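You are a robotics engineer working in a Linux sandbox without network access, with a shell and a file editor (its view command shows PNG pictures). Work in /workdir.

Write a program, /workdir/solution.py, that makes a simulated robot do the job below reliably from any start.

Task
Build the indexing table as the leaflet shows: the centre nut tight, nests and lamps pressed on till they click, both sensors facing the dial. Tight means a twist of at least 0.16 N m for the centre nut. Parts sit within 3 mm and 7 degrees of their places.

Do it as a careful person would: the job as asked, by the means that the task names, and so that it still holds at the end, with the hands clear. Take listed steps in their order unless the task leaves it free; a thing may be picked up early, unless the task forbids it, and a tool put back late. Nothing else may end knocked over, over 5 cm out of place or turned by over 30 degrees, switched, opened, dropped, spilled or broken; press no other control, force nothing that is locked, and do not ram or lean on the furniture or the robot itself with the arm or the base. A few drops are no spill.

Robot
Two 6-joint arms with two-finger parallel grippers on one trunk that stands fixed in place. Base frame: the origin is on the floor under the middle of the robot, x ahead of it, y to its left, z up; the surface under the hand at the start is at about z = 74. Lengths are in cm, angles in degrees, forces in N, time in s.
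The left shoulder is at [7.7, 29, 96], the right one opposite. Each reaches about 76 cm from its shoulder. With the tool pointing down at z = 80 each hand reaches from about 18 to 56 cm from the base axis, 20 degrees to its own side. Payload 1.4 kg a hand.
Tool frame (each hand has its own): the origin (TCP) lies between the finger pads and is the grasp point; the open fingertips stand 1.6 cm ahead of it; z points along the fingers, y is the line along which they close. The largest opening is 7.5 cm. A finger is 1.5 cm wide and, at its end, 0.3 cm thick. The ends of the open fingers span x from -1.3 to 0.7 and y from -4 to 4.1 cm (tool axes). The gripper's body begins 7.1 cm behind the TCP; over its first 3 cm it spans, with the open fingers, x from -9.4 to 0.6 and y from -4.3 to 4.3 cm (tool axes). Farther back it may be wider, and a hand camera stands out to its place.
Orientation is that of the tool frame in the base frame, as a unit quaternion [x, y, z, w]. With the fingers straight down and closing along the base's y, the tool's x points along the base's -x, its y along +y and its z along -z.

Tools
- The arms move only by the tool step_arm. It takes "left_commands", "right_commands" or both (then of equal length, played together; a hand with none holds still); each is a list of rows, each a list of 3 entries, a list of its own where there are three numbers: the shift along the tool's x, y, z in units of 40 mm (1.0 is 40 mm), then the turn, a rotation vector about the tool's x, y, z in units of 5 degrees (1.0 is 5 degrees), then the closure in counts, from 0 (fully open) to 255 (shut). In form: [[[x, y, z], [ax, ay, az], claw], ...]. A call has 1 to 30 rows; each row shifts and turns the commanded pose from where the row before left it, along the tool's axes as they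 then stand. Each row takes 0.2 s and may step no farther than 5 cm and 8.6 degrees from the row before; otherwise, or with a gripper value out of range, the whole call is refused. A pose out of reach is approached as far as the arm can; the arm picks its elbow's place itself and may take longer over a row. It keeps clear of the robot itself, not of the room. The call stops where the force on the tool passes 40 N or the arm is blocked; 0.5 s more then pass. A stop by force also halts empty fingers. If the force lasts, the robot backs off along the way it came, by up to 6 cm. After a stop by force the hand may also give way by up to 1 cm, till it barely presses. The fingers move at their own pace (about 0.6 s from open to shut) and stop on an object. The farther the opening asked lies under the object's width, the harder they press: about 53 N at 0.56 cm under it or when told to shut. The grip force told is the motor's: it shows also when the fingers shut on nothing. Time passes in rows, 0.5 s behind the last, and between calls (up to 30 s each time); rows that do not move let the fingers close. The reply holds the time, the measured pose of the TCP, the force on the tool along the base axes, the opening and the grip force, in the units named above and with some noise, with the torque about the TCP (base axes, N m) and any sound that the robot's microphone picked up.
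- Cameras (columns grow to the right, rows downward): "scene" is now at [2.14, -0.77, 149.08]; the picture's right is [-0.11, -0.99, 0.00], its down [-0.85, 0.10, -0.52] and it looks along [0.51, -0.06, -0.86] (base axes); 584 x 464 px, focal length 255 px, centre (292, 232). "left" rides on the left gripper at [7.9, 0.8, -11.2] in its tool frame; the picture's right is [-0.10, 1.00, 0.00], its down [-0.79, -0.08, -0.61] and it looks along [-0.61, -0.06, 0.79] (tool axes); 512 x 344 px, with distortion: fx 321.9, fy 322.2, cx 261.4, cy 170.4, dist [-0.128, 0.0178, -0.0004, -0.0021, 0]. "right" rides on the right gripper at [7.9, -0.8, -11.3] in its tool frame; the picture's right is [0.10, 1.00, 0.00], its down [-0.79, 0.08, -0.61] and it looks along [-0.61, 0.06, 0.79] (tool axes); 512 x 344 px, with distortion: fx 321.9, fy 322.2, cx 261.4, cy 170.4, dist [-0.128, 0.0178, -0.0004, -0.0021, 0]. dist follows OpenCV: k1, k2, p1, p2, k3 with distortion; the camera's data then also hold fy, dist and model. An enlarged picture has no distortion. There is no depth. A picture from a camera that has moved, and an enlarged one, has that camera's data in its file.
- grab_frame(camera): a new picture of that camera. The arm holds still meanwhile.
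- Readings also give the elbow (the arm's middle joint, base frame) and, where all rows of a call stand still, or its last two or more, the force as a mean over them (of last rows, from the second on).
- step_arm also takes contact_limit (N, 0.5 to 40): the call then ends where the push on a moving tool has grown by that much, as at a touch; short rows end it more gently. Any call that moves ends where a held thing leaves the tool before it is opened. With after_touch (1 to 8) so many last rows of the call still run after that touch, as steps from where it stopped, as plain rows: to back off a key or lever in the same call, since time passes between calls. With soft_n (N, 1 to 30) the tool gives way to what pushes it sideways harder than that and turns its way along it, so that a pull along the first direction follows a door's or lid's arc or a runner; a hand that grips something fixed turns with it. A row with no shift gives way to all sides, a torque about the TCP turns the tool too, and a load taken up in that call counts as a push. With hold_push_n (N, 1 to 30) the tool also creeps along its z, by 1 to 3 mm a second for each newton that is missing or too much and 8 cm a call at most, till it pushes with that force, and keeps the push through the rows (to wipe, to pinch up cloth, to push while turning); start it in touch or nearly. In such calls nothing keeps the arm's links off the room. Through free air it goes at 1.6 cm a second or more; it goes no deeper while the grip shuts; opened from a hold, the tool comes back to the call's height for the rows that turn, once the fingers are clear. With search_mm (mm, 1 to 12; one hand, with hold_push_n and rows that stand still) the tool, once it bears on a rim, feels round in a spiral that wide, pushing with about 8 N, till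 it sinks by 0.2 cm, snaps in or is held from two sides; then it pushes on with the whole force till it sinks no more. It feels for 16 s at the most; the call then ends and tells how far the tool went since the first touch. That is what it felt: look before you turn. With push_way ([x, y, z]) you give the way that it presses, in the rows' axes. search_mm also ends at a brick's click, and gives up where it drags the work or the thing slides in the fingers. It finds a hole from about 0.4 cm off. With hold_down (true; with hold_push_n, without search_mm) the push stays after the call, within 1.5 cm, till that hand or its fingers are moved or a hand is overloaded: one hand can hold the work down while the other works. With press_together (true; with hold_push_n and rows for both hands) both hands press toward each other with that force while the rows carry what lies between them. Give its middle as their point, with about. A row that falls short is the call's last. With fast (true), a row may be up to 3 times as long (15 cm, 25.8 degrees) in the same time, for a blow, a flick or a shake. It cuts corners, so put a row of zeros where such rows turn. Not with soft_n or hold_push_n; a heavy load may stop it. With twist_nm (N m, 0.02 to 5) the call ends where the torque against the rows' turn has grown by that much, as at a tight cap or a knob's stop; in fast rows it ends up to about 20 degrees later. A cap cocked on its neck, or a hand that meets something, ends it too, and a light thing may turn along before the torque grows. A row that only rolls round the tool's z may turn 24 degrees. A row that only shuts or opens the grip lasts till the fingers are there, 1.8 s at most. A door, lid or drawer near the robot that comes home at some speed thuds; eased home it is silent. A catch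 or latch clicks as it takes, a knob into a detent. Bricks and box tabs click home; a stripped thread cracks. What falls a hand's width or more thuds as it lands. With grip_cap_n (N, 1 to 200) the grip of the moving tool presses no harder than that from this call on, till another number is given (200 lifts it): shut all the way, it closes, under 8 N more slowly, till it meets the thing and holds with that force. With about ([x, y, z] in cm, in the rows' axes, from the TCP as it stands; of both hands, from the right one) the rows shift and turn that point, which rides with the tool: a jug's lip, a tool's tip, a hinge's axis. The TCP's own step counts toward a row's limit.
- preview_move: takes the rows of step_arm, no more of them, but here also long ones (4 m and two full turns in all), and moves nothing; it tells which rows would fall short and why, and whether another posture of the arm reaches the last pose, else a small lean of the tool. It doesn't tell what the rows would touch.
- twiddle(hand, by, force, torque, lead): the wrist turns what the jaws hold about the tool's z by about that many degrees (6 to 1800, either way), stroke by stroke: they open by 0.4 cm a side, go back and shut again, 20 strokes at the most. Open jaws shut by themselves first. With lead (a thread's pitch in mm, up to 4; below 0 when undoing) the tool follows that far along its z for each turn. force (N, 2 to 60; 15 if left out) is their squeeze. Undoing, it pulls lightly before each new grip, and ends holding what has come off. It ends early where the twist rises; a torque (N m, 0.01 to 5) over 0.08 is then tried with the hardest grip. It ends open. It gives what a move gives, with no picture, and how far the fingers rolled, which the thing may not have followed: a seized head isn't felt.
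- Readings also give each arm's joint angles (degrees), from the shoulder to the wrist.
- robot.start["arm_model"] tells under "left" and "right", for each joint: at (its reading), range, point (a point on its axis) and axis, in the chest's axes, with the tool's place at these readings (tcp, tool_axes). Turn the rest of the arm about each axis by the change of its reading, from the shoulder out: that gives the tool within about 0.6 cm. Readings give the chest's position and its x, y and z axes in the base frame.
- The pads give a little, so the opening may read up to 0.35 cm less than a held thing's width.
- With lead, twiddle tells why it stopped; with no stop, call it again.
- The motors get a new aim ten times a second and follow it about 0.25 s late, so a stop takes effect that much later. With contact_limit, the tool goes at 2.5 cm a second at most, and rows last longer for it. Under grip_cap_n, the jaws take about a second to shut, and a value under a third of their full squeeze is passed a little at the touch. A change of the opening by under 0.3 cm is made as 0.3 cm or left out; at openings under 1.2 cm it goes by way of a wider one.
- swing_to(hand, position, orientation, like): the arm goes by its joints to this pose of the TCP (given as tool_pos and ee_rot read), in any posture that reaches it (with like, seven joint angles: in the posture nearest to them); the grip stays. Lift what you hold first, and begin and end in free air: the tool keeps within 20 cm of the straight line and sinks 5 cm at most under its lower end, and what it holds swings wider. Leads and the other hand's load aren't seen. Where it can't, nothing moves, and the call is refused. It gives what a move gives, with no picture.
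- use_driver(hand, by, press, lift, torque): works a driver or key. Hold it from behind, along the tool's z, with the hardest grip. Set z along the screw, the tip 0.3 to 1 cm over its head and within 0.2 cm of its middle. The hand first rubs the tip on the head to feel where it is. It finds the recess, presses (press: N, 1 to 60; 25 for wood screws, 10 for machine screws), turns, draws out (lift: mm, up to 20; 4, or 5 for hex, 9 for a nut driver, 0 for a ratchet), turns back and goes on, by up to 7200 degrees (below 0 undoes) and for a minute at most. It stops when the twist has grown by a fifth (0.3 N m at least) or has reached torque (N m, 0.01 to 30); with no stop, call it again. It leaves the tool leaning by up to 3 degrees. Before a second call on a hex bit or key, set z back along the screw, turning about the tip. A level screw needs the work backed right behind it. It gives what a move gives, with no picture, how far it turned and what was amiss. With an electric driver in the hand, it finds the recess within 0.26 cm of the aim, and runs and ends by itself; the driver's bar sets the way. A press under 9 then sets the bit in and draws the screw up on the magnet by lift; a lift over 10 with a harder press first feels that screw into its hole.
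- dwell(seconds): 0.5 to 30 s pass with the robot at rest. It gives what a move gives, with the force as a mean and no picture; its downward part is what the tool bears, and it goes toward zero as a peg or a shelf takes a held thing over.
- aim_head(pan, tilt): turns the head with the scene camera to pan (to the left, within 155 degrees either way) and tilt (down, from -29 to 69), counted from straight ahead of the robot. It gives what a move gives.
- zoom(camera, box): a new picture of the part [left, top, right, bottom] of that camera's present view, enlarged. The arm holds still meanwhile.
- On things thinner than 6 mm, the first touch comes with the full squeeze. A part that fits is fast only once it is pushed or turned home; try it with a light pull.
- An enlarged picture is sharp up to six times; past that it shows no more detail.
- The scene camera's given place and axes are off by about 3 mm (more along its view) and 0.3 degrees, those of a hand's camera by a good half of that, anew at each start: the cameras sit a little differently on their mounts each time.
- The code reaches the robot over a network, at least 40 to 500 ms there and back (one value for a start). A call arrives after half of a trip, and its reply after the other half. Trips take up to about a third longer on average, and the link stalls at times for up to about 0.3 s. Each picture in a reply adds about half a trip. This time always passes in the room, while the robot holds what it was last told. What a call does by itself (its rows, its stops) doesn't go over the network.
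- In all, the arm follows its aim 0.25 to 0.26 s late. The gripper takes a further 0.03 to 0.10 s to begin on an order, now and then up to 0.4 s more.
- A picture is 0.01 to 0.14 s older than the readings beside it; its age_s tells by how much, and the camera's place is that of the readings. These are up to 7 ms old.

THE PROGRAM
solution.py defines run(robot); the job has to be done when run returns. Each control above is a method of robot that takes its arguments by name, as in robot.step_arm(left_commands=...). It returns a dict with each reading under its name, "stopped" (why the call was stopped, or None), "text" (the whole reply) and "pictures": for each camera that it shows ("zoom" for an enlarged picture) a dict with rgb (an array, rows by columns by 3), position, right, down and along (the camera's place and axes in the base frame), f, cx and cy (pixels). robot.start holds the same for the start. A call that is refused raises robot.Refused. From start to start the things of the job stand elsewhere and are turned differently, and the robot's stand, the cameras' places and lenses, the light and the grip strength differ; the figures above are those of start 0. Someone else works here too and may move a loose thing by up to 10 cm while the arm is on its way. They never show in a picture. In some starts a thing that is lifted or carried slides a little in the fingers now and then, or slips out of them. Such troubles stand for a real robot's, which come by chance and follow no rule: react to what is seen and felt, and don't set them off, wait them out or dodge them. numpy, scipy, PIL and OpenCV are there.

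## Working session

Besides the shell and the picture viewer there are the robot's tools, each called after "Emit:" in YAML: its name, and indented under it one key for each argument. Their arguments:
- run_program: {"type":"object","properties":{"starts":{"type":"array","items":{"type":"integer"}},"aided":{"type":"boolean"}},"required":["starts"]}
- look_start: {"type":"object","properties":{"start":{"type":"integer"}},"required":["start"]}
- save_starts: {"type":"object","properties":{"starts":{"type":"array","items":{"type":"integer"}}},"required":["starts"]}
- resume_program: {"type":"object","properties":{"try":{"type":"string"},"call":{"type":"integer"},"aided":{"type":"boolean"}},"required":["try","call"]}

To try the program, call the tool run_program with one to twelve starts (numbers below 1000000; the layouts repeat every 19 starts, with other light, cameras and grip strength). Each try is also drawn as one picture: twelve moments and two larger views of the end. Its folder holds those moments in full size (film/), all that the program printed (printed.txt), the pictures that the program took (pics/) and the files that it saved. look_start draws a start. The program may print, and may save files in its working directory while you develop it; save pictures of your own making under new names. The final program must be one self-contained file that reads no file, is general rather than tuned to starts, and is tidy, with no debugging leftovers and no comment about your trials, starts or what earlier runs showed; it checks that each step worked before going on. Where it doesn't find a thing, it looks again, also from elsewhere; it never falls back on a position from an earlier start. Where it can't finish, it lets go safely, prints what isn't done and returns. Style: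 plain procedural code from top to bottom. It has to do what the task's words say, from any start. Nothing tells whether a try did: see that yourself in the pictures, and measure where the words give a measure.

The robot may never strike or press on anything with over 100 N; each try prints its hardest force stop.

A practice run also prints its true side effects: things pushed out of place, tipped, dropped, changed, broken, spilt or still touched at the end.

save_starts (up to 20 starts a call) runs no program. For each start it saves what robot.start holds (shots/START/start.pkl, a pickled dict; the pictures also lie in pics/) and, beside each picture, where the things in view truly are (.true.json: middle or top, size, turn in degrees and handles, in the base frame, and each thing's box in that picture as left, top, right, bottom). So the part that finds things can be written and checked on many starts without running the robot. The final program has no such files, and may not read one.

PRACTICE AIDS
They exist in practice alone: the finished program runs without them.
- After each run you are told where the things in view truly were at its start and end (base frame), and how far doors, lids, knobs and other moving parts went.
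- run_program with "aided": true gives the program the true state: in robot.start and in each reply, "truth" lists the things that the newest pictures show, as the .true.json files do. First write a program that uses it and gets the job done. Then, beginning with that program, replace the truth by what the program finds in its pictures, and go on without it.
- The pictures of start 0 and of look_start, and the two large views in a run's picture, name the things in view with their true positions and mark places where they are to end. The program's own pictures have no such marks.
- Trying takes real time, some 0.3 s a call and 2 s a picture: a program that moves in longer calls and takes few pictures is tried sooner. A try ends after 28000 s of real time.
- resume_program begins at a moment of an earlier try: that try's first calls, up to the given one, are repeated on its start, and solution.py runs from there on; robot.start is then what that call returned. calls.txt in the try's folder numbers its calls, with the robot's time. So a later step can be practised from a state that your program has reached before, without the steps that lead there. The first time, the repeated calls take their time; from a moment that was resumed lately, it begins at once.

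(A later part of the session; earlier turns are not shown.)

```bash
cd /workdir && cat src/4_survey.py src/5_arms.py
```

```text
# ---------------------------------------------------------------- surveying the bench

BENCH = [prism(rectangle(65, 130), 0, 0, "bench", lines="t")]
LEAFLET = [prism(rectangle(29.7, 42.0), -0.5, 0, "grey", frame((0, 0, 0.3), rot("y", -59)) @ flat(14.85), "t")]


def bench_gain(view):
    """Factors that give the bench top its standard colour."""
    x, y = np.meshgrid(np.arange(30, 70.0), np.arange(-55, 55.0))
    pixels = project(view, np.c_[x.ravel(), y.ravel(), np.full(x.size, BENCH_Z)])
    columns, rows = pixels[inside(view, pixels)].astype(int).T
    return BENCH_RGB / np.median(view["rgb"][rows, columns], 0)


def stitched(views):
    """One view from enlarged pieces of the same picture."""
    centre = np.max([view["centre"] for view in views], 0)
    corners = [np.round(centre - view["centre"]).astype(int) for view in views]
    height, width = views[0]["rgb"].shape[:2]
    rgb = np.zeros((*(np.max(corners, 0)[::-1] + (height, width)), 3), np.float32)
    for view, (left, top) in zip(views, corners):
        rgb[top:top + height, left:left + width] = view["rgb"]
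    return dict(rgb=rgb, f=views[0]["f"], centre=centre, pose=views[0]["pose"])


def find_base(view):
    guesses = [flat(46, 0, PLATE_Z, yaw) for yaw in range(-20, 21, 4)]
    pose, _ = search(view, BASE, guesses, 24, pixels_per_cm=2.5)
    pose, _ = search(view, BASE, [pose @ flat(yaw=yaw) for yaw in (-2, -1, 0, 1, 2)], 2, pixels_per_cm=5)
    return fit(view, BASE, pose, (2, 2, 1, 0.3, 0.3, 3), reaches=(12, 8, 5, 3, 3))


def find_leaflet(view, base):
    guesses = [base @ flat(27, 0, -PLATE_HEIGHT, yaw) for yaw in range(-20, 21, 2)]
    pose, _ = search(view, LEAFLET, guesses, 16, placed(BASE, base), pixels_per_cm=2.5)
    return fit(view, LEAFLET, pose, (2, 2, 0.3, 0.3, 2, 3))


def find_bench(view, base):
    return search(view, BENCH, [base @ flat(13.5, -2, -PLATE_HEIGHT)], 15, pixels_per_cm=1.5)[0]


def colour_spots(view, mask):
    """The pixels deepest inside the patches of a mask, a part's width apart."""
    depth = cv2.distanceTransform(cv2.medianBlur(mask.astype(np.uint8), 5), cv2.DIST_L2, 3)
    pixels_per_cm = view["f"] / 85
    spots = []
    while depth.max() > 0.28 * pixels_per_cm and len(spots) < 30:
        row, column = np.unravel_index(depth.argmax(), depth.shape)
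        spots.append((column, row))
        cv2.circle(depth, (int(column), int(row)), int(depth.max() * 1.2 + 1.5 * pixels_per_cm), 0, -1)
    return spots


def main_colour(kind):
    colours = [solid["colour"] for solid in KINDS[kind].model]
    return next((colour for colour in colours if colour not in (None, "black")), "black")


def yaws_of(kind, step=10):
    return np.arange(0, KINDS[kind].turn or step, step)


def locate(view, kind, guesses, radius, blockers, height_spread=0.03):
    """Searches near the guesses for a part that rests there; gives its fit and a score."""
    model = KINDS[kind].model
    pose, _ = search(view, model, guesses, radius, blockers)
    spread = (0.5, 0.5, height_spread, 0.1, 0.1, 8 if KINDS[kind].turn else 0.01)
    found = fit(view, model, pose, spread, blockers)
    found["score"] = search(view, model, [found["pose"]], 0.15, blockers)[1] + found["share"] - 1
    return found


def find_parts(view, wanted, bench, fixed):
    """Finds on the bench as many of each kind as are wanted; gives a list of (kind, pose)."""
    free = silhouette(view, BENCH, bench) > 0
    free &= cv2.dilate(silhouette(view, fixed, np.eye(4)), np.ones((7, 7), np.uint8)) == 0
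    classes = colour_classes(cv2.GaussianBlur(view["rgb"], (0, 0), 1.0))
    parts, blockers = [], list(fixed)
    for kind in (kind for kind in KINDS if kind in wanted):
        model = KINDS[kind].model
        middle, size = extent(model)
        shades = [COLOURS.index(c) for c in (("grey", "white") if main_colour(kind) == "grey" else [main_colour(kind)])]
        height = 5.5 if kind == "post" else middle[2]
        found = []
        for spot in colour_spots(view, free & np.isin(classes, shades)):
            x, y, _ = on_plane(view, spot, BENCH_Z + height)
            guesses = [flat(x, y, BENCH_Z, yaw) for yaw in yaws_of(kind)]
            found.append(locate(view, kind, guesses, 0.5 * size + 0.5, blockers))
        taken = []
        for best in sorted(found, key=lambda f: -f["score"]):
            apart = all(norm(best["pose"][:2, 3] - pose[:2, 3]) > 2.5 for pose in taken)
            if apart and len(taken) < wanted.count(kind) and best["score"] > 0.35:
                taken.append(best["pose"])
                parts.append((kind, best["pose"]))
                blockers += placed(model, best["pose"])
                free &= cv2.dilate(silhouette(view, model, best["pose"]), np.ones((5, 5), np.uint8)) == 0
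    return parts


def park(job, arm):
    """Takes a hand out of the head camera's way."""
    side = SIDES[arm.hand]
    pose = frame((14, 58 * side, 101), tool_turn(60 * side, 0))
    if norm(tool_pose(arm)[:3, 3] - pose[:3, 3]) < 3:
        return
    if job.base is None:
        follow(job, arm, forward(arm.hand, np.linspace(arm.motors, inverse(arm.hand, pose)[0], 20)))
    else:
        travel(job, arm, pose)


def bench_pictures(job):
    """The head camera's whole view, and its view of the bench enlarged four times."""
    for arm in job.arms.values():
        park(job, arm)
    picture = job.robot.grab_frame(camera="scene")["pictures"]["scene"]
    gain = bench_gain(as_view(picture))
    wide = as_view(picture, gain)
    size = np.array(wide["rgb"].shape[1::-1])
    piece = size // 4
    corners = project(wide, [(x, y, z) for x in (20, 86) for y in (-74, 74) for z in (BENCH_Z, BENCH_Z + 7)])
    low, high = np.clip(corners.min(0), 0, size), np.clip(corners.max(0), 0, size)
    starts = [np.linspace(a, b - n, int(np.ceil((b - a) / (n - 2)))).astype(int) for a, b, n in zip(low, high, piece)]
    boxes = [np.r_[left, top, (left, top) + piece].tolist() for left in starts[0] for top in starts[1]]
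    close = stitched([as_view(job.robot.zoom(camera="scene", box=box)["pictures"]["zoom"], gain) for box in boxes])
    return wide, close


# ---------------------------------------------------------------- the arms

SIDES = {"left": 1, "right": -1}
UPPER_ARM = 26.4
FOREARM = np.array([-6, 0, 24.5])
WRIST = 7.4
HAND = np.array([4.4, 0, 16.63])
FULL_STRETCH = 51.1    # from the shoulder to the wrist; beyond it the arm is too straight to be steered
JOINT_RANGE = np.array([[-145, -88, 2, -88, -88, -118], [145, 118, 175, 88, 88, 118]])
STIFFNESS = np.radians([80, 80, 80, 10, 10, 10])            # N m for each degree that a joint is off its aim
FRICTION = np.array([0.18, 0.7, 0.4, 0.33, 0.27, 0.25])    # how far a moving joint trails its aim
BACKLASH = np.array([0.14, 0, 0, 0, 0.05, 0.05])
SHAKE = np.r_[np.linspace(2.0, 0.45, 12) * (-1) ** np.arange(1, 13), 0]    # in units of friction
OPENING = 7.5
PAD = np.array([0.07, 0, 1.1])     # the middle of the fingertips' pads in the tool frame

# An arm's errors: six joint offsets, a shift of the shoulder, three sags, six of the camera's mount.
USUAL_ERRORS = np.r_[np.zeros(9), 0.2, 0.25, 0.05, np.zeros(6)]
ERROR_SPREAD = np.r_[0.6, 0.6, 0.6, 3, 3, 4, 1, 1, 0.5, [0.12] * 3, [0.12] * 3, [0.17] * 3]


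def shoulder(hand):
    return np.array([6, 30 * SIDES[hand], 96.0])


def forward(hand, joints):
    """The tool's pose at these joint angles; a list of them gives a stack of poses."""
    swing, lift, elbow, pitch, yaw, roll = np.asarray(joints, float).T
    wrist = rot("y", lift + elbow + pitch)
    R = wrist @ rot("x", yaw) @ rot("z", roll)
    place = [2, 0, 0] + rot("y", lift)[..., 2] * UPPER_ARM + rot("y", lift + elbow) @ FOREARM
    return frame(shoulder(hand), rot("z", swing)) @ frame(place + wrist[..., 2] * WRIST + R @ HAND, R)


def inverse(hand, T):
    """The joint angles for a pose or a stack of poses, and how far the arm has to stretch."""
    x, y, z = (T[..., :3, 3] - T[..., :3, :3] @ HAND - shoulder(hand)).T
    swing = np.degrees(np.arctan2(y, x))
    R = rot("z", -swing) @ T[..., :3, :3]
    pitch = np.arctan2(R[..., 0, 2], R[..., 2, 2]) % (2 * np.pi)
    out, up = np.hypot(x, y) - 2 - WRIST * np.sin(pitch), z - WRIST * np.cos(pitch)
    stretch, fore = np.hypot(out, up), norm(FOREARM)
    span = np.clip(stretch, 5, FULL_STRETCH)
    bend = np.arccos((span ** 2 - UPPER_ARM ** 2 - fore ** 2) / (2 * UPPER_ARM * fore))
    lift = np.arctan2(out, up) - np.arctan2(fore * np.sin(bend), UPPER_ARM + fore * np.cos(bend))
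    elbow = bend + np.arctan2(-FOREARM[0], FOREARM[2])
    rest = [lift, elbow, pitch - lift - elbow, -np.arcsin(R[..., 1, 2]), np.arctan2(R[..., 1, 0], R[..., 1, 1])]
    return np.stack([swing, *np.degrees(rest)], -1), stretch


def tool_turn(yaw, tilt):
    """Fingers down and closing level, leaning by tilt toward the bearing yaw."""
    return rot("z", yaw) @ rot("y", -np.asarray(tilt, float)) @ np.diag([-1.0, 1, -1])


def joint_errors(errors, joints):
    """What the true joint angles have beyond the motors': offsets, and sag under the arm's weight."""
    angles = np.radians(np.cumsum(joints[..., 1:4], -1) + [0, -13.8, 0])
    levers = np.cumsum((np.sin(angles) * [2.6, 2.5, 1.5])[..., ::-1], -1)[..., ::-1] - [4, 2.5, 0.4]
    extra = np.zeros(joints.shape)
    extra[..., 1:4] = levers * errors[9:12]
    return errors[:6] + extra


def true_pose(arm, joints, errors):
    return frame(errors[6:9]) @ forward(arm.hand, joints + joint_errors(errors, joints))


def tool_pose(arm):
    return true_pose(arm, arm.motors + arm.slack, arm.errors)


def camera_pose(arm):
    return tool_pose(arm) @ nudged(arm.mount, arm.errors[12:])


def read_pose(hand, reply):
    return frame(reply[hand + "_tool_pos"], Rotation.from_quat(reply[hand + "_ee_rot"]).as_matrix())


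def read_joints(hand, reply):
    """The motors' angles, refined by the finer reading of the tool's pose."""
    told = np.delete(reply[hand + "_joint angles"], 2) - [0, 0, 0, 0, 90, 0]
    joints = told * np.where([1, 0, 0, 0, 1, 1], -SIDES[hand], 1)
    pose, *others = forward(hand, joints + np.vstack([np.zeros(6), 0.1 * np.eye(6)]))
    weights = np.repeat([3, 1], 3)
    slopes = np.array([weights * step_to(pose, other) / 0.1 for other in others])
    miss = weights * step_to(pose, read_pose(hand, reply))
    return joints + np.linalg.solve(slopes @ slopes.T + np.eye(6), slopes @ miss)


def new_arm(hand, start):
    motors, gap = read_joints(hand, start), start[hand + "_finger_gap"]
    return SimpleNamespace(hand=hand, motors=motors, aim=motors, slack=np.zeros(6), droop=np.zeros(6),
                           mount=inv(read_pose(hand, start)) @ as_view(start["pictures"][hand])["pose"],
                           errors=USUAL_ERRORS, sightings=[], gap=gap, asked_gap=gap, gain=1.0, load=None, hold=None)


def take_readings(job, reply):
    for arm in job.arms.values():
        motors = read_joints(arm.hand, reply)
        arm.slack = np.clip(arm.slack - (motors - arm.motors), -BACKLASH, BACKLASH)
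        arm.motors, arm.gap = motors, reply[arm.hand + "_finger_gap"]
    return reply


def bearing(arm, joints, push=0.0):
    """How far aims must lie off these joint angles to carry the load and press it down by so many newtons."""
    weight, point = (0, PAD) if arm.load is None else (KINDS[arm.load.kind].weight, arm.hold[:3, 3])
    here, *others = [forward(arm.hand, joints + turn)[..., 2, :] @ np.r_[point, 1]
                     for turn in np.vstack([np.zeros(6), 0.01 * np.eye(6)])]
    levers = (np.stack(others, -1) - here[..., None]) / 100 / np.radians(0.01)
    return arm.droop + (weight - push) * levers / STIFFNESS


def stay(job, arm):
    """Tells an arm to be where it is, so that its aim is known."""
    aim = arm.motors + bearing(arm, arm.motors)
    pose, arm.aim = forward(arm.hand, aim), arm.motors
    with suppress(job.robot.Refused):
        take_readings(job, job.robot.swing_to(hand=arm.hand, position=pose[:3, 3].tolist(),
                                              orientation=Rotation.from_matrix(pose[:3, :3]).as_quat().tolist()))
        arm.aim = aim


def play(job, arm, aims, **options):
    """Plays rows through these joint angles, until they end or are stopped."""
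    closure, rows = int(round(255 * (1 - arm.asked_gap / OPENING))), []
    for aim in aims:
        step = step_to(*forward(arm.hand, [arm.aim, aim]))
        count = int(max(norm(step[:3]) / 4.6, norm(step[3:]) / 8)) + 1
        poses = forward(arm.hand, np.linspace(arm.aim, aim, count + 1))
        rows += [[(step[:3] / 4).tolist(), (step[3:] / 5).tolist(), closure] for step in map(step_to, poses, poses[1:])]
        arm.aim = aim
    for first in range(0, len(rows), 30):
        reply = take_readings(job, job.robot.step_arm(**{arm.hand + "_commands": rows[first:first + 30]}, **options))
        if not reply["stopped"] and "out of reach" in reply["text"]:
            reply = dict(reply, stopped="out of reach")
        if reply["stopped"]:
            slipped = "left the tool" in reply["stopped"]
            if slipped:
                arm.load = None
            stay(job, arm)
            require(not slipped, "it slipped out of the fingers")
            break
    return reply


def paced(arm, aims, pace):
    """Aims along the same way, at most pace apart, with a soft start and end."""
    aims = np.vstack([arm.aim, aims])
    poses = forward(arm.hand, aims)
    steps = np.array(list(map(step_to, poses, poses[1:])))
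    effort = np.r_[0, np.cumsum(np.maximum(norm(steps[:, :3]) / pace, norm(steps[:, 3:]) / 7.5) + 1e-6)]
    count = int(np.ceil(effort[-1])) + 1
    speed = np.minimum(np.minimum(np.arange(count), np.arange(count)[::-1]) + 1, 2.0)
    marks = np.cumsum(speed) / speed.sum() * effort[-1]
    return np.array([np.interp(marks, effort, angles) for angles in aims.T]).T


def wanted_angles(arm, poses):
    """Where the motors would have to stand for these poses of the true tool, and the arm's stretch."""
    joints, stretch = inverse(arm.hand, frame(-arm.errors[6:9]) @ np.array(poses))
    return joints - joint_errors(arm.errors, joints), stretch


def motor_angles(arm, poses):
    return np.clip(wanted_angles(arm, poses)[0], *(JOINT_RANGE + [[1], [-1]]))


def leading(arm, poses, push=0.0, share=1.0):
    """Aims that lead the true tool through poses, ahead of each joint by a share of its friction."""
    goals = motor_angles(arm, poses)
    reached, way, aims = arm.motors + arm.slack, np.zeros(6), []
    for goal in goals:
        moving = np.abs(goal - reached) > 0.05
        reached, way = np.where(moving, goal, reached), np.where(moving, np.sign(goal - reached), way)
        aims.append(reached + way * (share * FRICTION + BACKLASH))
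    return aims + bearing(arm, goals, push)


def follow(job, arm, poses, pace=4.0):
    require(not play(job, arm, paced(arm, leading(arm, poses), pace))["stopped"], "the arm met something")


def line(start, end):
    """Poses on the straight way to end, about a centimetre apart."""
    step = step_to(start, end)
    count = int(max(norm(step[:3]), norm(step[3:]) / 4)) + 1
    return [nudged(start, step * share) for share in np.arange(1, count + 1) / count]


def move(job, arm, goal, pace=2.0):
    follow(job, arm, line(tool_pose(arm), goal), pace)


def settle(job, arm, goal, learning=0.0):
    """Moves to a near pose, where a fading shake frees the joints of their friction and play.

    In free air, a share of what the joints then rest off their goal is learnt as their droop.
    """
    joints = motor_angles(arm, goal)
    shake = SHAKE[:, None] * (FRICTION + BACKLASH) * [1, 1, 1, -1, 1, 1]
    play(job, arm, np.r_[paced(arm, leading(arm, line(tool_pose(arm), goal)), 1.5), joints + bearing(arm, joints) + shake])
    arm.slack = np.zeros(6)
    arm.droop = arm.droop + learning * np.clip(joints - arm.motors, -0.7, 0.7)


def creep(job, arm, goal):
    """Moves to a near pose without passing it, making up bit by bit for what the joints trail."""
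    joints = motor_angles(arm, goal)
    play(job, arm, paced(arm, leading(arm, line(tool_pose(arm), goal), share=0.5), 1.0))
    for count in range(6):
        miss = joints - arm.motors - arm.slack
        log('    creep', count, tool_pose(arm)[:3, 3] - goal[:3, 3], miss)
        if norm(tool_pose(arm)[:3, 3] - true_pose(arm, joints, arm.errors)[:3, 3]) < 0.12:
            break
        way, lag = np.sign(miss), arm.aim - bearing(arm, joints) - arm.motors
        lead = way * np.clip(way * lag, 0.5 * FRICTION, 2.2 * FRICTION)
        play(job, arm, [np.where(np.abs(miss) > 0.04, arm.aim - lag + lead + miss, arm.aim)] * 2)


def lower(job, arm, goal, push):
    """A short, slow move that ends pressing down by so many newtons."""
    joints = motor_angles(arm, goal)
    lead = np.clip((joints - arm.motors) / 0.15, -1, 1) * (FRICTION + BACKLASH)
    going = np.linspace(arm.motors, joints, 6)[1:] + lead + bearing(arm, joints)
    play(job, arm, np.r_[going, np.linspace(going[-1], joints + bearing(arm, joints, push), 4)[1:]])


def press(job, arm, joints, push):
    """Presses down by so many newtons from these joint angles; tells whether something clicked."""
    return bool(play(job, arm, paced(arm, [joints + bearing(arm, joints, push)], 0.6)).get("heard"))


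def set_gap(job, arm, gap, **options):
    arm.asked_gap = min(gap, OPENING)
    play(job, arm, [arm.aim], **options)


# ---------------------------------------------------------------- the gripper and its camera

def hull(corners):
    corners = np.array(corners, float)
    planes = np.unique(ConvexHull(corners).equations.round(6), axis=0)
    return dict(corners=corners, planes=planes, pose=np.eye(4), colour=None)


def box(xs, ys, zs):
    return hull([(x, y, z) for x in xs for y in ys for z in zs])


def finger(side):
    """A finger whose inner face lies at y = 0."""
    sections = [(1.7, -0.55, 0.3), (-1, -3.1, 0.9), (-3.7, -5.8, 1.9), (-5.3, -7.4, 2.5)]
    return hull([(x, side * y, z) for z, back, thick in sections for x in (back, 0.7) for y in (0, thick)])


def filling(solids, spacing):
    """Points spread through convex solids."""
    points = []
    for solid in solids:
        corners = apply(solid["pose"], solid["corners"].reshape(-1, 3))
        shares = np.linspace(0, 1, int(norm(np.ptp(corners, axis=0)) / spacing) + 2)[:, None, None, None]
        points.append((corners[:, None] * (1 - shares) + corners[None] * shares).reshape(-1, 3))
    points = np.vstack(points)
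    return points[np.unique(np.round(points / spacing), axis=0, return_index=True)[1]]


FINGERS = {side: finger(side) for side in (1, -1)}
BODY = [box((-9.4, 0.7), (-5.5, 5.5), (-7.1, -5.3)), box((-9.4, 0.7), (-4.5, 4.5), (-21, -7.1)),
        box((0.7, 7.5), (-1.5, 1.5), (-13.5, -11)), hull([(x, y, z) for y in (-2.3, 2.3) for x, z in
                                                        ((6.9, -12.2), (9, -10.5), (10.7, -12.6), (8.6, -14.3))])]
FINGER_POINTS = filling([FINGERS[1]], 0.6)
BODY_POINTS = filling(BODY, 1.6)
SIGHT_LINE = np.vstack([np.linspace((7.9, 0, -11.2), (1.2, y, -0.5), 14) for y in (-1, 0, 1)])


def fingers_at(gap):
    return [dict(FINGERS[side], pose=flat(y=side * gap / 2)) for side in (1, -1)]


def finger_points(gap):
    points = FINGER_POINTS + [0, gap / 2, 0]
    return np.r_[points, points * [1, -1, 1]]


def in_the_way(arm):
    """The solids of a hand that hide things from its camera: the fingers and what they hold."""
    solids = fingers_at(arm.gap)
    if arm.load is not None:
        solids += placed(KINDS[arm.load.kind].model, arm.hold)
    return placed(solids, tool_pose(arm))


def hand_view(job, arm, middle=None, radius=None):
    """A picture of the hand's camera: all of it, or enlarged round a ball."""
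    wide = job.wide[arm.hand]
    size = np.array(wide["rgb"].shape[1::-1], float)
    centre, half = size / 2, size / 2
    if middle is not None:
        view = dict(wide, pose=camera_pose(arm))
        half = half * np.clip(radius * wide["f"] / norm(middle - view["pose"][:3, 3]) / half[1], 0.25, 1)
        centre = np.clip(project(view, middle), half, size - half)
    picture = job.robot.zoom(camera=arm.hand, box=np.r_[centre - half, centre + half].tolist())["pictures"]["zoom"]
    return dict(as_view(picture, arm.gain), pose=camera_pose(arm))


def note_sighting(job, arm, found):
    """Keeps a fit of the base plate for the arm's calibration."""
    scatter = np.linalg.inv(found["info"] + 1e-3 * np.eye(6)) + np.diag(np.repeat([0.04, 0.08], 3) ** 2)
    arm.sightings.append((arm.motors + arm.slack, inv(camera_pose(arm)) @ found["pose"],
                          np.linalg.inv(np.linalg.cholesky(scatter))))


def calibrate(job, arm):
    """Fits the arm's errors to all its sightings of the base plate."""
    joints, seen, weights = map(np.array, zip(*arm.sightings))

    def residuals(errors):
        miss = inv(job.base) @ true_pose(arm, joints, errors) @ nudged(arm.mount, errors[12:]) @ seen
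        steps = np.c_[miss[:, :3, 3], np.degrees(Rotation.from_matrix(miss[:, :3, :3]).as_rotvec())]
        return np.r_[(weights @ steps[..., None]).ravel(), (errors - USUAL_ERRORS) / ERROR_SPREAD]

    arm.errors = least_squares(residuals, arm.errors, loss="soft_l1", f_scale=2, x_scale=ERROR_SPREAD).x
```

```bash
cd /workdir && cat src/6_plan.py src/7_steps.py; cat devhooks.py xf.py build.py
```

```text
# ---------------------------------------------------------------- keeping clear and choosing grips

CELL = 0.25
GRID_CORNER = np.array([-20, -110.0])
GRID_SHAPE = (880, 520)
TRUNK = [prism(rectangle(36, 110), 0, 85, None)]

# Grips: the tool's tilt, how high the part is taken (0 to 1), and how far short of its middle.
GRIP_TILTS, GRIP_HEIGHTS, GRIP_SHORTS = np.transpose(
    [(tilt, height, 0) for tilt in np.r_[-30:0:10, 0:56:5] for height in (0, 0.5, 1)]
    + [(tilt, height, short) for tilt in np.r_[42:67:1.5] for height, short in ((1, 0), (1.3, 0.3), (1.3, 0.6))])
BEARING_STEP = 5
BEARINGS = np.arange(0, 360, BEARING_STEP)
JAW_PLAY = 1.6      # how much wider than a part the jaws stand while they go round it
HOVER = 3.0
TALLEST = 7.2       # of the loose parts: an empty hand travels above them, wherever they stand


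def solids_of(parts):
    return [solid for part in parts if part.pose is not None for solid in placed(KINDS[part.kind].model, part.pose)]


def scenery(job, *without):
    """The solids of the base plate and of all parts that lie somewhere."""
    return placed(BASE, job.base) + solids_of(part for part in job.parts if all(part is not other for other in without))


def height_map(job, solids):
    """The height over each cell of the bench of the leaflet, the robot's trunk and these solids."""
    stairs = [prism(rectangle(2, 43), 0, min(3.4 * (i + 1), 27), None, flat(2 * i + 0.7)) for i in range(9)]
    shapes = [(apply(solid["pose"], solid["corners"]), solid["planes"] is not None)
              for solid in solids + placed(stairs, job.leaflet) + TRUNK]
    ground = np.full(GRID_SHAPE, BENCH_Z, np.float32)
    for corners, convex in sorted(shapes, key=lambda shape: shape[0][..., 2].max()):
        paint(ground, (corners[..., :2] - GRID_CORNER) / CELL, float(corners[..., 2].max()), convex)
    return ground


def widened(ground, margin):
    size = 2 * int(round(margin / CELL)) + 1
    return cv2.dilate(ground, cv2.getStructuringElement(cv2.MORPH_ELLIPSE, (size, size)))


def grounds_of(job, solids):
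    """Height maps of some solids with a tight, a roomy and a wide margin."""
    ground = height_map(job, solids)
    return [widened(ground, margin) for margin in (0.25, 0.9, 2.0)]


def headroom(ground, poses, points):
    """For each pose, the least height of the points over the ground."""
    world = (poses[:, :3, :3] @ points.T + poses[:, :3, 3:]).astype(np.float32)
    columns = np.clip((world[:, 0] - GRID_CORNER[0]) / CELL + 0.5, 0, GRID_SHAPE[1] - 1).astype(int)
    rows = np.clip((world[:, 1] - GRID_CORNER[1]) / CELL + 0.5, 0, GRID_SHAPE[0] - 1).astype(int)
    return (world[:, 2] - ground[rows, columns]).min(1)


def travel(job, arm, goal):
    """Takes the tool to a pose: straight up, across just over all that is in the way, straight down."""
    start = tool_pose(arm)
    ends = motor_angles(arm, [start, goal])
    poses = true_pose(arm, np.linspace(*ends, int(np.abs(ends[1] - ends[0]).max() / 1.5) + 2), arm.errors)
    points = np.r_[finger_points(arm.gap), finger_points(max(arm.gap, arm.asked_gap)), BODY_POINTS]
    ground = widened(height_map(job, scenery(job)), 2.5)
    if arm.load is None:
        ground = np.maximum(ground, BENCH_Z + TALLEST)
    else:
        points = np.r_[points, apply(arm.hold, KINDS[arm.load.kind].corners)]
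    lift = np.maximum(0, 2.2 - headroom(ground, poses, points))
    heights = maximum_filter1d(poses[:, 2, 3] + lift, 5, mode="nearest")
    poses[:, 2, 3] = np.minimum(np.maximum.accumulate(heights), np.maximum.accumulate(heights[::-1])[::-1])
    follow(job, arm, line(start, poses[0]) + list(poses) + line(poses[-1], goal), 4.0 if arm.load is None else 3.0)


def grips_of(kind):
    """Tool poses in a part's frame: a row for each tilt and height, a column for each bearing."""
    R = tool_turn(BEARINGS[None], GRIP_TILTS[:, None])
    pad = R @ PAD + GRIP_SHORTS[:, None, None] * rot("z", BEARINGS)[..., 0]
    lowest = (R @ FINGERS[1]["corners"].T)[..., 2, :].min(-1)
    tips = KINDS[kind].tips[0] + GRIP_HEIGHTS[:, None] * min(np.ptp(KINDS[kind].tips), 1.2)
    return frame(np.stack([-pad[..., 0], -pad[..., 1], tips - lowest], -1), R)


def strain(arm, poses):
    """A cost that grows toward the limits of the arm, and is infinite at them."""
    joints, stretch = wanted_angles(arm, poses)
    room = np.minimum(joints - JOINT_RANGE[0], JOINT_RANGE[1] - joints)
    room = np.c_[room - 4, (FULL_STRETCH - stretch) * 5]
    return np.where(room.min(1) > 0, 1.5 * (np.maximum(0, 1 - room / 15) ** 2).sum(1), np.inf)


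def pose_costs(arm, kind, poses, grounds, rise):
    """How awkward each tool pose is for gripping a part or letting it go, coming from so far above."""
    tilt = -np.degrees(np.arcsin(poses[:, 2, 0]))
    cost = np.maximum(strain(arm, poses), strain(arm, raised(poses, rise))) + (tilt / np.where(tilt < 0, 25, 45)) ** 2
    usable = np.flatnonzero(np.isfinite(cost))
    tight, roomy, wide = grounds
    fingers = np.r_[finger_points(KINDS[kind].width), finger_points(KINDS[kind].width + JAW_PLAY)]
    for ground, points, needed, penalty in ((tight, fingers, 0.05, np.inf), (roomy, BODY_POINTS, 0.3, np.inf),
                                            (roomy, fingers, 0.05, 0.6), (wide, BODY_POINTS, 0.7, 0.6),
                                            (wide, BODY_POINTS, 2.0, 0.4), (tight, SIGHT_LINE, 0, 1.5)):
        cost[usable[headroom(ground, poses[usable], points) < needed]] += penalty
    return cost


def grip_costs(arm, kind, pose, grounds, rise=HOVER):
    poses = (pose @ grips_of(kind)).reshape(-1, 4, 4)
    costs = pose_costs(arm, kind, poses, grounds, rise).reshape(-1, len(BEARINGS))
    return costs + (0.6 * GRIP_HEIGHTS + 2 * GRIP_SHORTS)[:, None]


def askew(kind, most=0):
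    """For each bearing, a cost for how far the jaws stand off the part's flats."""
    flats = KINDS[kind].flats
    angle = np.abs(wrapped(BEARINGS, flats)) if flats else np.zeros(len(BEARINGS))
    return np.where(angle > most, np.inf, angle / 10)


def turns_of(kind):
    """The angles by which a part can be turned and look the same."""
    return np.arange(0, 360, KINDS[kind].turn or BEARING_STEP)


def onward_costs(kind, at_end):
    """For each grip, the least cost at the end of a carry, however the part is turned there."""
    return np.min([np.roll(at_end, turn // BEARING_STEP, 1) for turn in turns_of(kind)], 0)


def free_spots(job, part):
    """Clear places on the bench, near the robot, where a part can be put down and gripped anew."""
    radius = KINDS[part.kind].radius
    ground = height_map(job, scenery(job, part))
    room = cv2.distanceTransform((ground <= BENCH_Z).astype(np.uint8), cv2.DIST_L2, 5) * CELL - radius
    rows, columns = np.mgrid[0:GRID_SHAPE[0]:4, 0:GRID_SHAPE[1]:4].reshape(2, -1)
    spots = np.c_[np.c_[columns, rows] * CELL + GRID_CORNER, np.full(len(rows), BENCH_Z)]
    edge = (np.array([32.5, 65]) - np.abs(apply(inv(job.bench), spots)[:, :2])).min(1)
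    usable = (edge > radius + 2.5) & (room[rows, columns] > 1.5)
    spots, cramped = spots[usable], 4 * np.maximum(0, 5 - room[rows, columns][usable])
    left, right = (np.abs(norm(spots[:, :2] - shoulder(hand)[:2]) - 40) for hand in SIDES)
    chosen = []
    for away in (np.maximum(left, right), left, right, left, right):
        chosen.append(spots[(away + cramped).argmin()])
        cramped = cramped + 100 * (norm(spots - chosen[-1]) < 8)
    return chosen


def seat_costs(job, step, grounds):
    """For each hand, the cost of each grip for putting a step's part on its seat."""
    costs = {}
    for hand, arm in job.arms.items():
        cost = grip_costs(arm, step.kind, seat_of(job, step), grounds, step.rise + HOVER) + askew(step.kind)
        if step.fasten == "screw":
            cost = maximum_filter1d(cost, 100 // BEARING_STEP + 1, axis=1, mode="wrap")
        costs[hand] = onward_costs(step.kind, cost) + np.where(GRIP_SHORTS, np.inf, 0)[:, None]
    return costs


def plan_carry(job, part, step=None, solids=None):
    """Chooses a hand and a grip that take a part to a step's seat, or to a spot from where that works.

    Without a step it goes to a spot. The plan's cost is infinite where nothing works.
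    """
    kind, grips, plans = part.kind, grips_of(part.kind), []
    grounds = grounds_of(job, scenery(job, part) if solids is None else solids)
    lying = {hand: grip_costs(arm, kind, part.pose, grounds) for hand, arm in job.arms.items()}
    seated = seat_costs(job, step, grounds) if step else dict.fromkeys(SIDES, 0)

    def consider(hand, costs, spot):
        best = np.unravel_index(costs.argmin(), costs.shape)
        plans.append(SimpleNamespace(cost=costs[best], arm=job.arms[hand], part=part, grip=grips[best], spot=spot))

    for hand in SIDES:
        consider(hand, lying[hand] + askew(kind) + (seated[hand] if step else np.inf), None)
    for spot in free_spots(job, part) if min(plan.cost for plan in plans) > 2.5 else ():
        there = {hand: grip_costs(arm, kind, flat(*spot), grounds) for hand, arm in job.arms.items()}
        for yaw in yaws_of(kind):
            turned = {hand: np.roll(there[hand], -yaw // BEARING_STEP, 1) for hand in SIDES}
            onward = 1.5 + min((turned[hand] + askew(kind) + seated[hand]).min() for hand in SIDES)
            for hand in SIDES:
                consider(hand, lying[hand] + askew(kind, 30) + onward_costs(kind, turned[hand]) + onward, flat(*spot, yaw))
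    return min(plans, key=lambda plan: plan.cost)


def turn_costs(job, arm, place, turns, rise):
    """How awkward it is to set the held part at a place, for each of these turns."""
    poses = place @ frame(R=rot("z", turns)) @ inv(arm.hold)
    return pose_costs(arm, arm.load.kind, poses, grounds_of(job, scenery(job)), rise + HOVER)


# ---------------------------------------------------------------- the steps of the leaflet

THREAD_LENGTH = 0.7
THREAD_PITCH = 0.125


def leaflet_steps():
    """Each step: the kind of part, the step that it sits on (None: the base plate), its pose on
    that, how far it slides down, how it is fastened, and how high it rests until then."""
    def step(name, kind, on, seat, rise, fasten=None, rest=0.0):
        return SimpleNamespace(name=name, kind=kind, on=on, seat=seat, rise=rise, fasten=fasten, rest=rest,
                               part=None, yaw=0.0)

    steps = [step("tall bush", "tall bush", None, flat(), 7.7),
             step("short bush", "short bush", None, flat(0, -7), 3.3),
             step("crank", "crank", None, flat(0, -7, 1.2, -90), 2.1),
             step("star wheel", "star wheel", None, flat(z=1.8), 5.9),
             step("dial", "dial", "star wheel", flat(z=2.6), 3.3),
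             step("centre nut", "nut", None, flat(z=6.7), 1.0, "screw", THREAD_LENGTH)]
    stations = {"blue": 90, "green": 0, "yellow": -90, "red": 180}
    steps += [step("nest for " + shade, "nest", "dial", flat(yaw=yaw) @ flat(5.35, 0, 0.6), 0.6, "click")
              for shade, yaw in stations.items()]
    steps += [step(shade + " workpiece", shade + " workpiece", "nest for " + shade, flat(z=1.05), 0.85)
              for shade in stations]
    posts = {"far": flat(9.6, 0, 0, 180), "left": flat(0, 9.6, 0, -90)}
    steps += [step(side + " post", "post", None, seat, 1.5) for side, seat in posts.items()]
    steps += [step(side + " sensor", "sensor", side + " post", flat(z=6.2), 1.0) for side in posts]
    steps += [step("green lamp", "green lamp", None, flat(8.5, -12.5, 1.4), 0.7, "click", 0.55),
              step("red lamp", "red lamp", "green lamp", flat(z=3.25), 0.75, "click", 0.55)]
    return {entry.name: entry for entry in steps}


def seat_of(job, step):
    """The pose that a step's part is to have; what it sits on may be turned within its play."""
    below = job.steps.get(step.on)
    return (seat_of(job, below) @ flat(yaw=below.yaw) if below else job.base) @ step.seat


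def done_steps(job):
    return [step for step in job.steps.values() if step.part is not None]


def loose_parts(job, kind=None):
    return [part for part in job.parts if kind in (None, part.kind) and part.pose is not None
            and all(part is not step.part for step in job.steps.values())]


def restack(job):
    for step in done_steps(job):
        step.part.pose = seat_of(job, step) @ flat(yaw=step.yaw)


def rides_on(job, step, carrier):
    return step is carrier or (step.on is not None and rides_on(job, job.steps[step.on], carrier))


# ======== dev hooks
import pickle, time, os, base64, traceback
np.set_printoptions(precision=2,suppress=True,linewidth=200)
_LOG=open('log.txt','w'); _N=[0,0,0.]; _T0=time.time()
def log(*a):
    print('[%d %.0f]'%(_N[1],_N[2]),*[round(float(x),3) if isinstance(x,(float,np.floating)) else x for x in a],file=_LOG,flush=True)
def _draw(view,items,blockers=()):
    im=np.clip(view['rgb'][:,:,::-1],0,255).astype(np.uint8).copy()
    for (model,T),col in zip(items,[(0,255,255),(255,0,255),(0,255,0),(0,128,255)]*19):
        X,u,n=visible_edges(view,model,T,blockers)
        for x,y in u: cv2.circle(im,(int(x*16),int(y*16)),9,col,-1,cv2.LINE_AA,4)
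    return im
_fit=fit; KEEP=[False]
def fit(view,model,T,spread,blockers=(),reaches=(6,4,3,2)):
    f=_fit(view,model,T,spread,blockers,reaches)
    if view['rgb'].shape[1]==512:
        _N[0]+=1; os.makedirs('f',exist_ok=True)
        im=_draw(view,[(model,f['pose'])],blockers); cv2.putText(im,'%d c%d %.2f'%(_N[0],_N[1],f['share']),(4,14),0,.5,(0,0,255),1)
        cv2.imwrite('f/%03d.jpg'%_N[0],im)
        name=next((k for k,v in KINDS.items() if v.model[0]['corners'] is model[0]['corners']),'model')
        log('   fit',_N[0],name,'share %.2f n %d'%(f['share'],f['count']),step_to(T,f['pose']))
        if KEEP[0]: pickle.dump(dict(rgb=cv2.imencode('.png',np.clip(view['rgb'],0,255).astype('uint8'))[1],view={k:view[k] for k in('f','centre','pose')},name=name,T=T,pose=f['pose'],blockers=blockers,spread=spread,model=model),open('f/%03d.pkl'%_N[0],'wb'))
    return f
class _Robot:
    def __init__(s,r): s._r=r; s.start=r.start; s.Refused=r.Refused; s.last=r.start
    def __getattr__(s,n):
        def call(**kw):
            r=getattr(s._r,n)(**kw); _N[1]+=1
            if 'time_s' in r: _N[2]=r['time_s']; s.last=r
            opts={k:v for k,v in kw.items() if not k.endswith('commands')}
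            if n not in('zoom','grab_frame'):
                h=kw.get('hand') or ('left' if 'left_commands' in kw else 'right')
                extra={k:v for k,v in r.items() if k not in s.start and k not in('stopped','text','pictures','truth','stops so far') and not k.startswith('stopped') and 'allow' not in k and 'mean' not in k}
                if VERBOSE[0] or r.get('stopped') or extra: log('  ',n,h[0],len(kw.get(h+'_commands',[])),opts or '','F',r.get(h+'_wrist_force'),'gap',r.get(h+'_finger_gap'),r.get(h+'_finger_force'),r.get('stopped') or '',extra or '')
            return r
        return call
VERBOSE=[True]
def checkpoint(job,name):
    d={k:v for k,v in vars(job).items() if k not in('robot','wide')}
    d['wide']={h:dict(v,rgb=np.zeros((344,512,0))) for h,v in job.wide.items()}
    pickle.dump((d,_N[1]),open(f'ck_{name}.pkl','wb')); log('checkpoint',name,'call',_N[1])
def restore(robot,blob):
    d,n=pickle.loads(base64.b64decode(blob)); _N[1]=n
    return SimpleNamespace(robot=robot,**d)
def shot(job,name,cam='scene',at=None,mag=5):
    p=job.robot.grab_frame(camera=cam)['pictures'][cam]
    if at is not None:
        v=as_view(p); size=np.array(p['rgb'].shape[1::-1]); c=np.clip(project(v,at),size/mag/2,size-size/mag/2)
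        p=job.robot.zoom(camera=cam,box=np.r_[c-size/mag/2,c+size/mag/2].tolist())['pictures']['zoom']
    cv2.imwrite(f's_{name}.jpg',p['rgb'][:,:,::-1]); return p

def keep_survey(job,view):
    im=_draw(view,[(KINDS[p.kind].model,p.pose) for p in job.parts]); cv2.imwrite('survey%d.jpg'%_N[1],im)
    cv2.imwrite('survey%d.png'%_N[1],np.clip(view['rgb'][:,:,::-1],0,255).astype('uint8'))
    pickle.dump(dict(view={k:view[k] for k in('f','centre','pose')},base=job.base,bench=job.bench,leaflet=job.leaflet,done=[(s.name,s.part.pose) for s in done_steps(job)]),open('survey%d.pkl'%_N[1],'wb'))
def go(job):
    try:
        for step in job.steps.values():
            if step.part is None:
                checkpoint(job,step.name.replace(' ','_'))
                if not do_step(job,step): log('FAILED',step.name); break
        checkpoint(job,'end')
        clear_hands(job)
        for arm in job.arms.values(): park(job,arm)
        shot(job,'end',at=apply(job.base,(1.5,-2,3)),mag=4)
    except Exception: log('CRASH',traceback.format_exc())
    log('END',len(done_steps(job)),'real',time.time()-_T0)

def run(robot):
    robot=_Robot(robot); VERBOSE[0]=False; KEEP[0]=True
    go(restore(robot,BLOB) if 'BLOB' in globals() else new_job(robot))
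# usage: build.py [exp.py [checkpoint.pkl]]  -> solution.py   (no args: clean build, log(...) lines stripped)
import sys,glob,base64,re
s=''.join(open(f).read() for f in sorted(glob.glob('/workdir/src/[1-9]_*.py')))
if len(sys.argv)>1:
    s+=open('/workdir/devhooks.py').read()
    if len(sys.argv)>2: s+='BLOB=%r\n'%base64.b64encode(open(sys.argv[2],'rb').read())
    s+=open(sys.argv[1]).read()
else: s=re.sub(r'(?m)^ *log\(.*\n','',s)
open('/workdir/solution.py','w').write(s.rstrip('\n')+'\n'); compile(s,'solution','exec')
```

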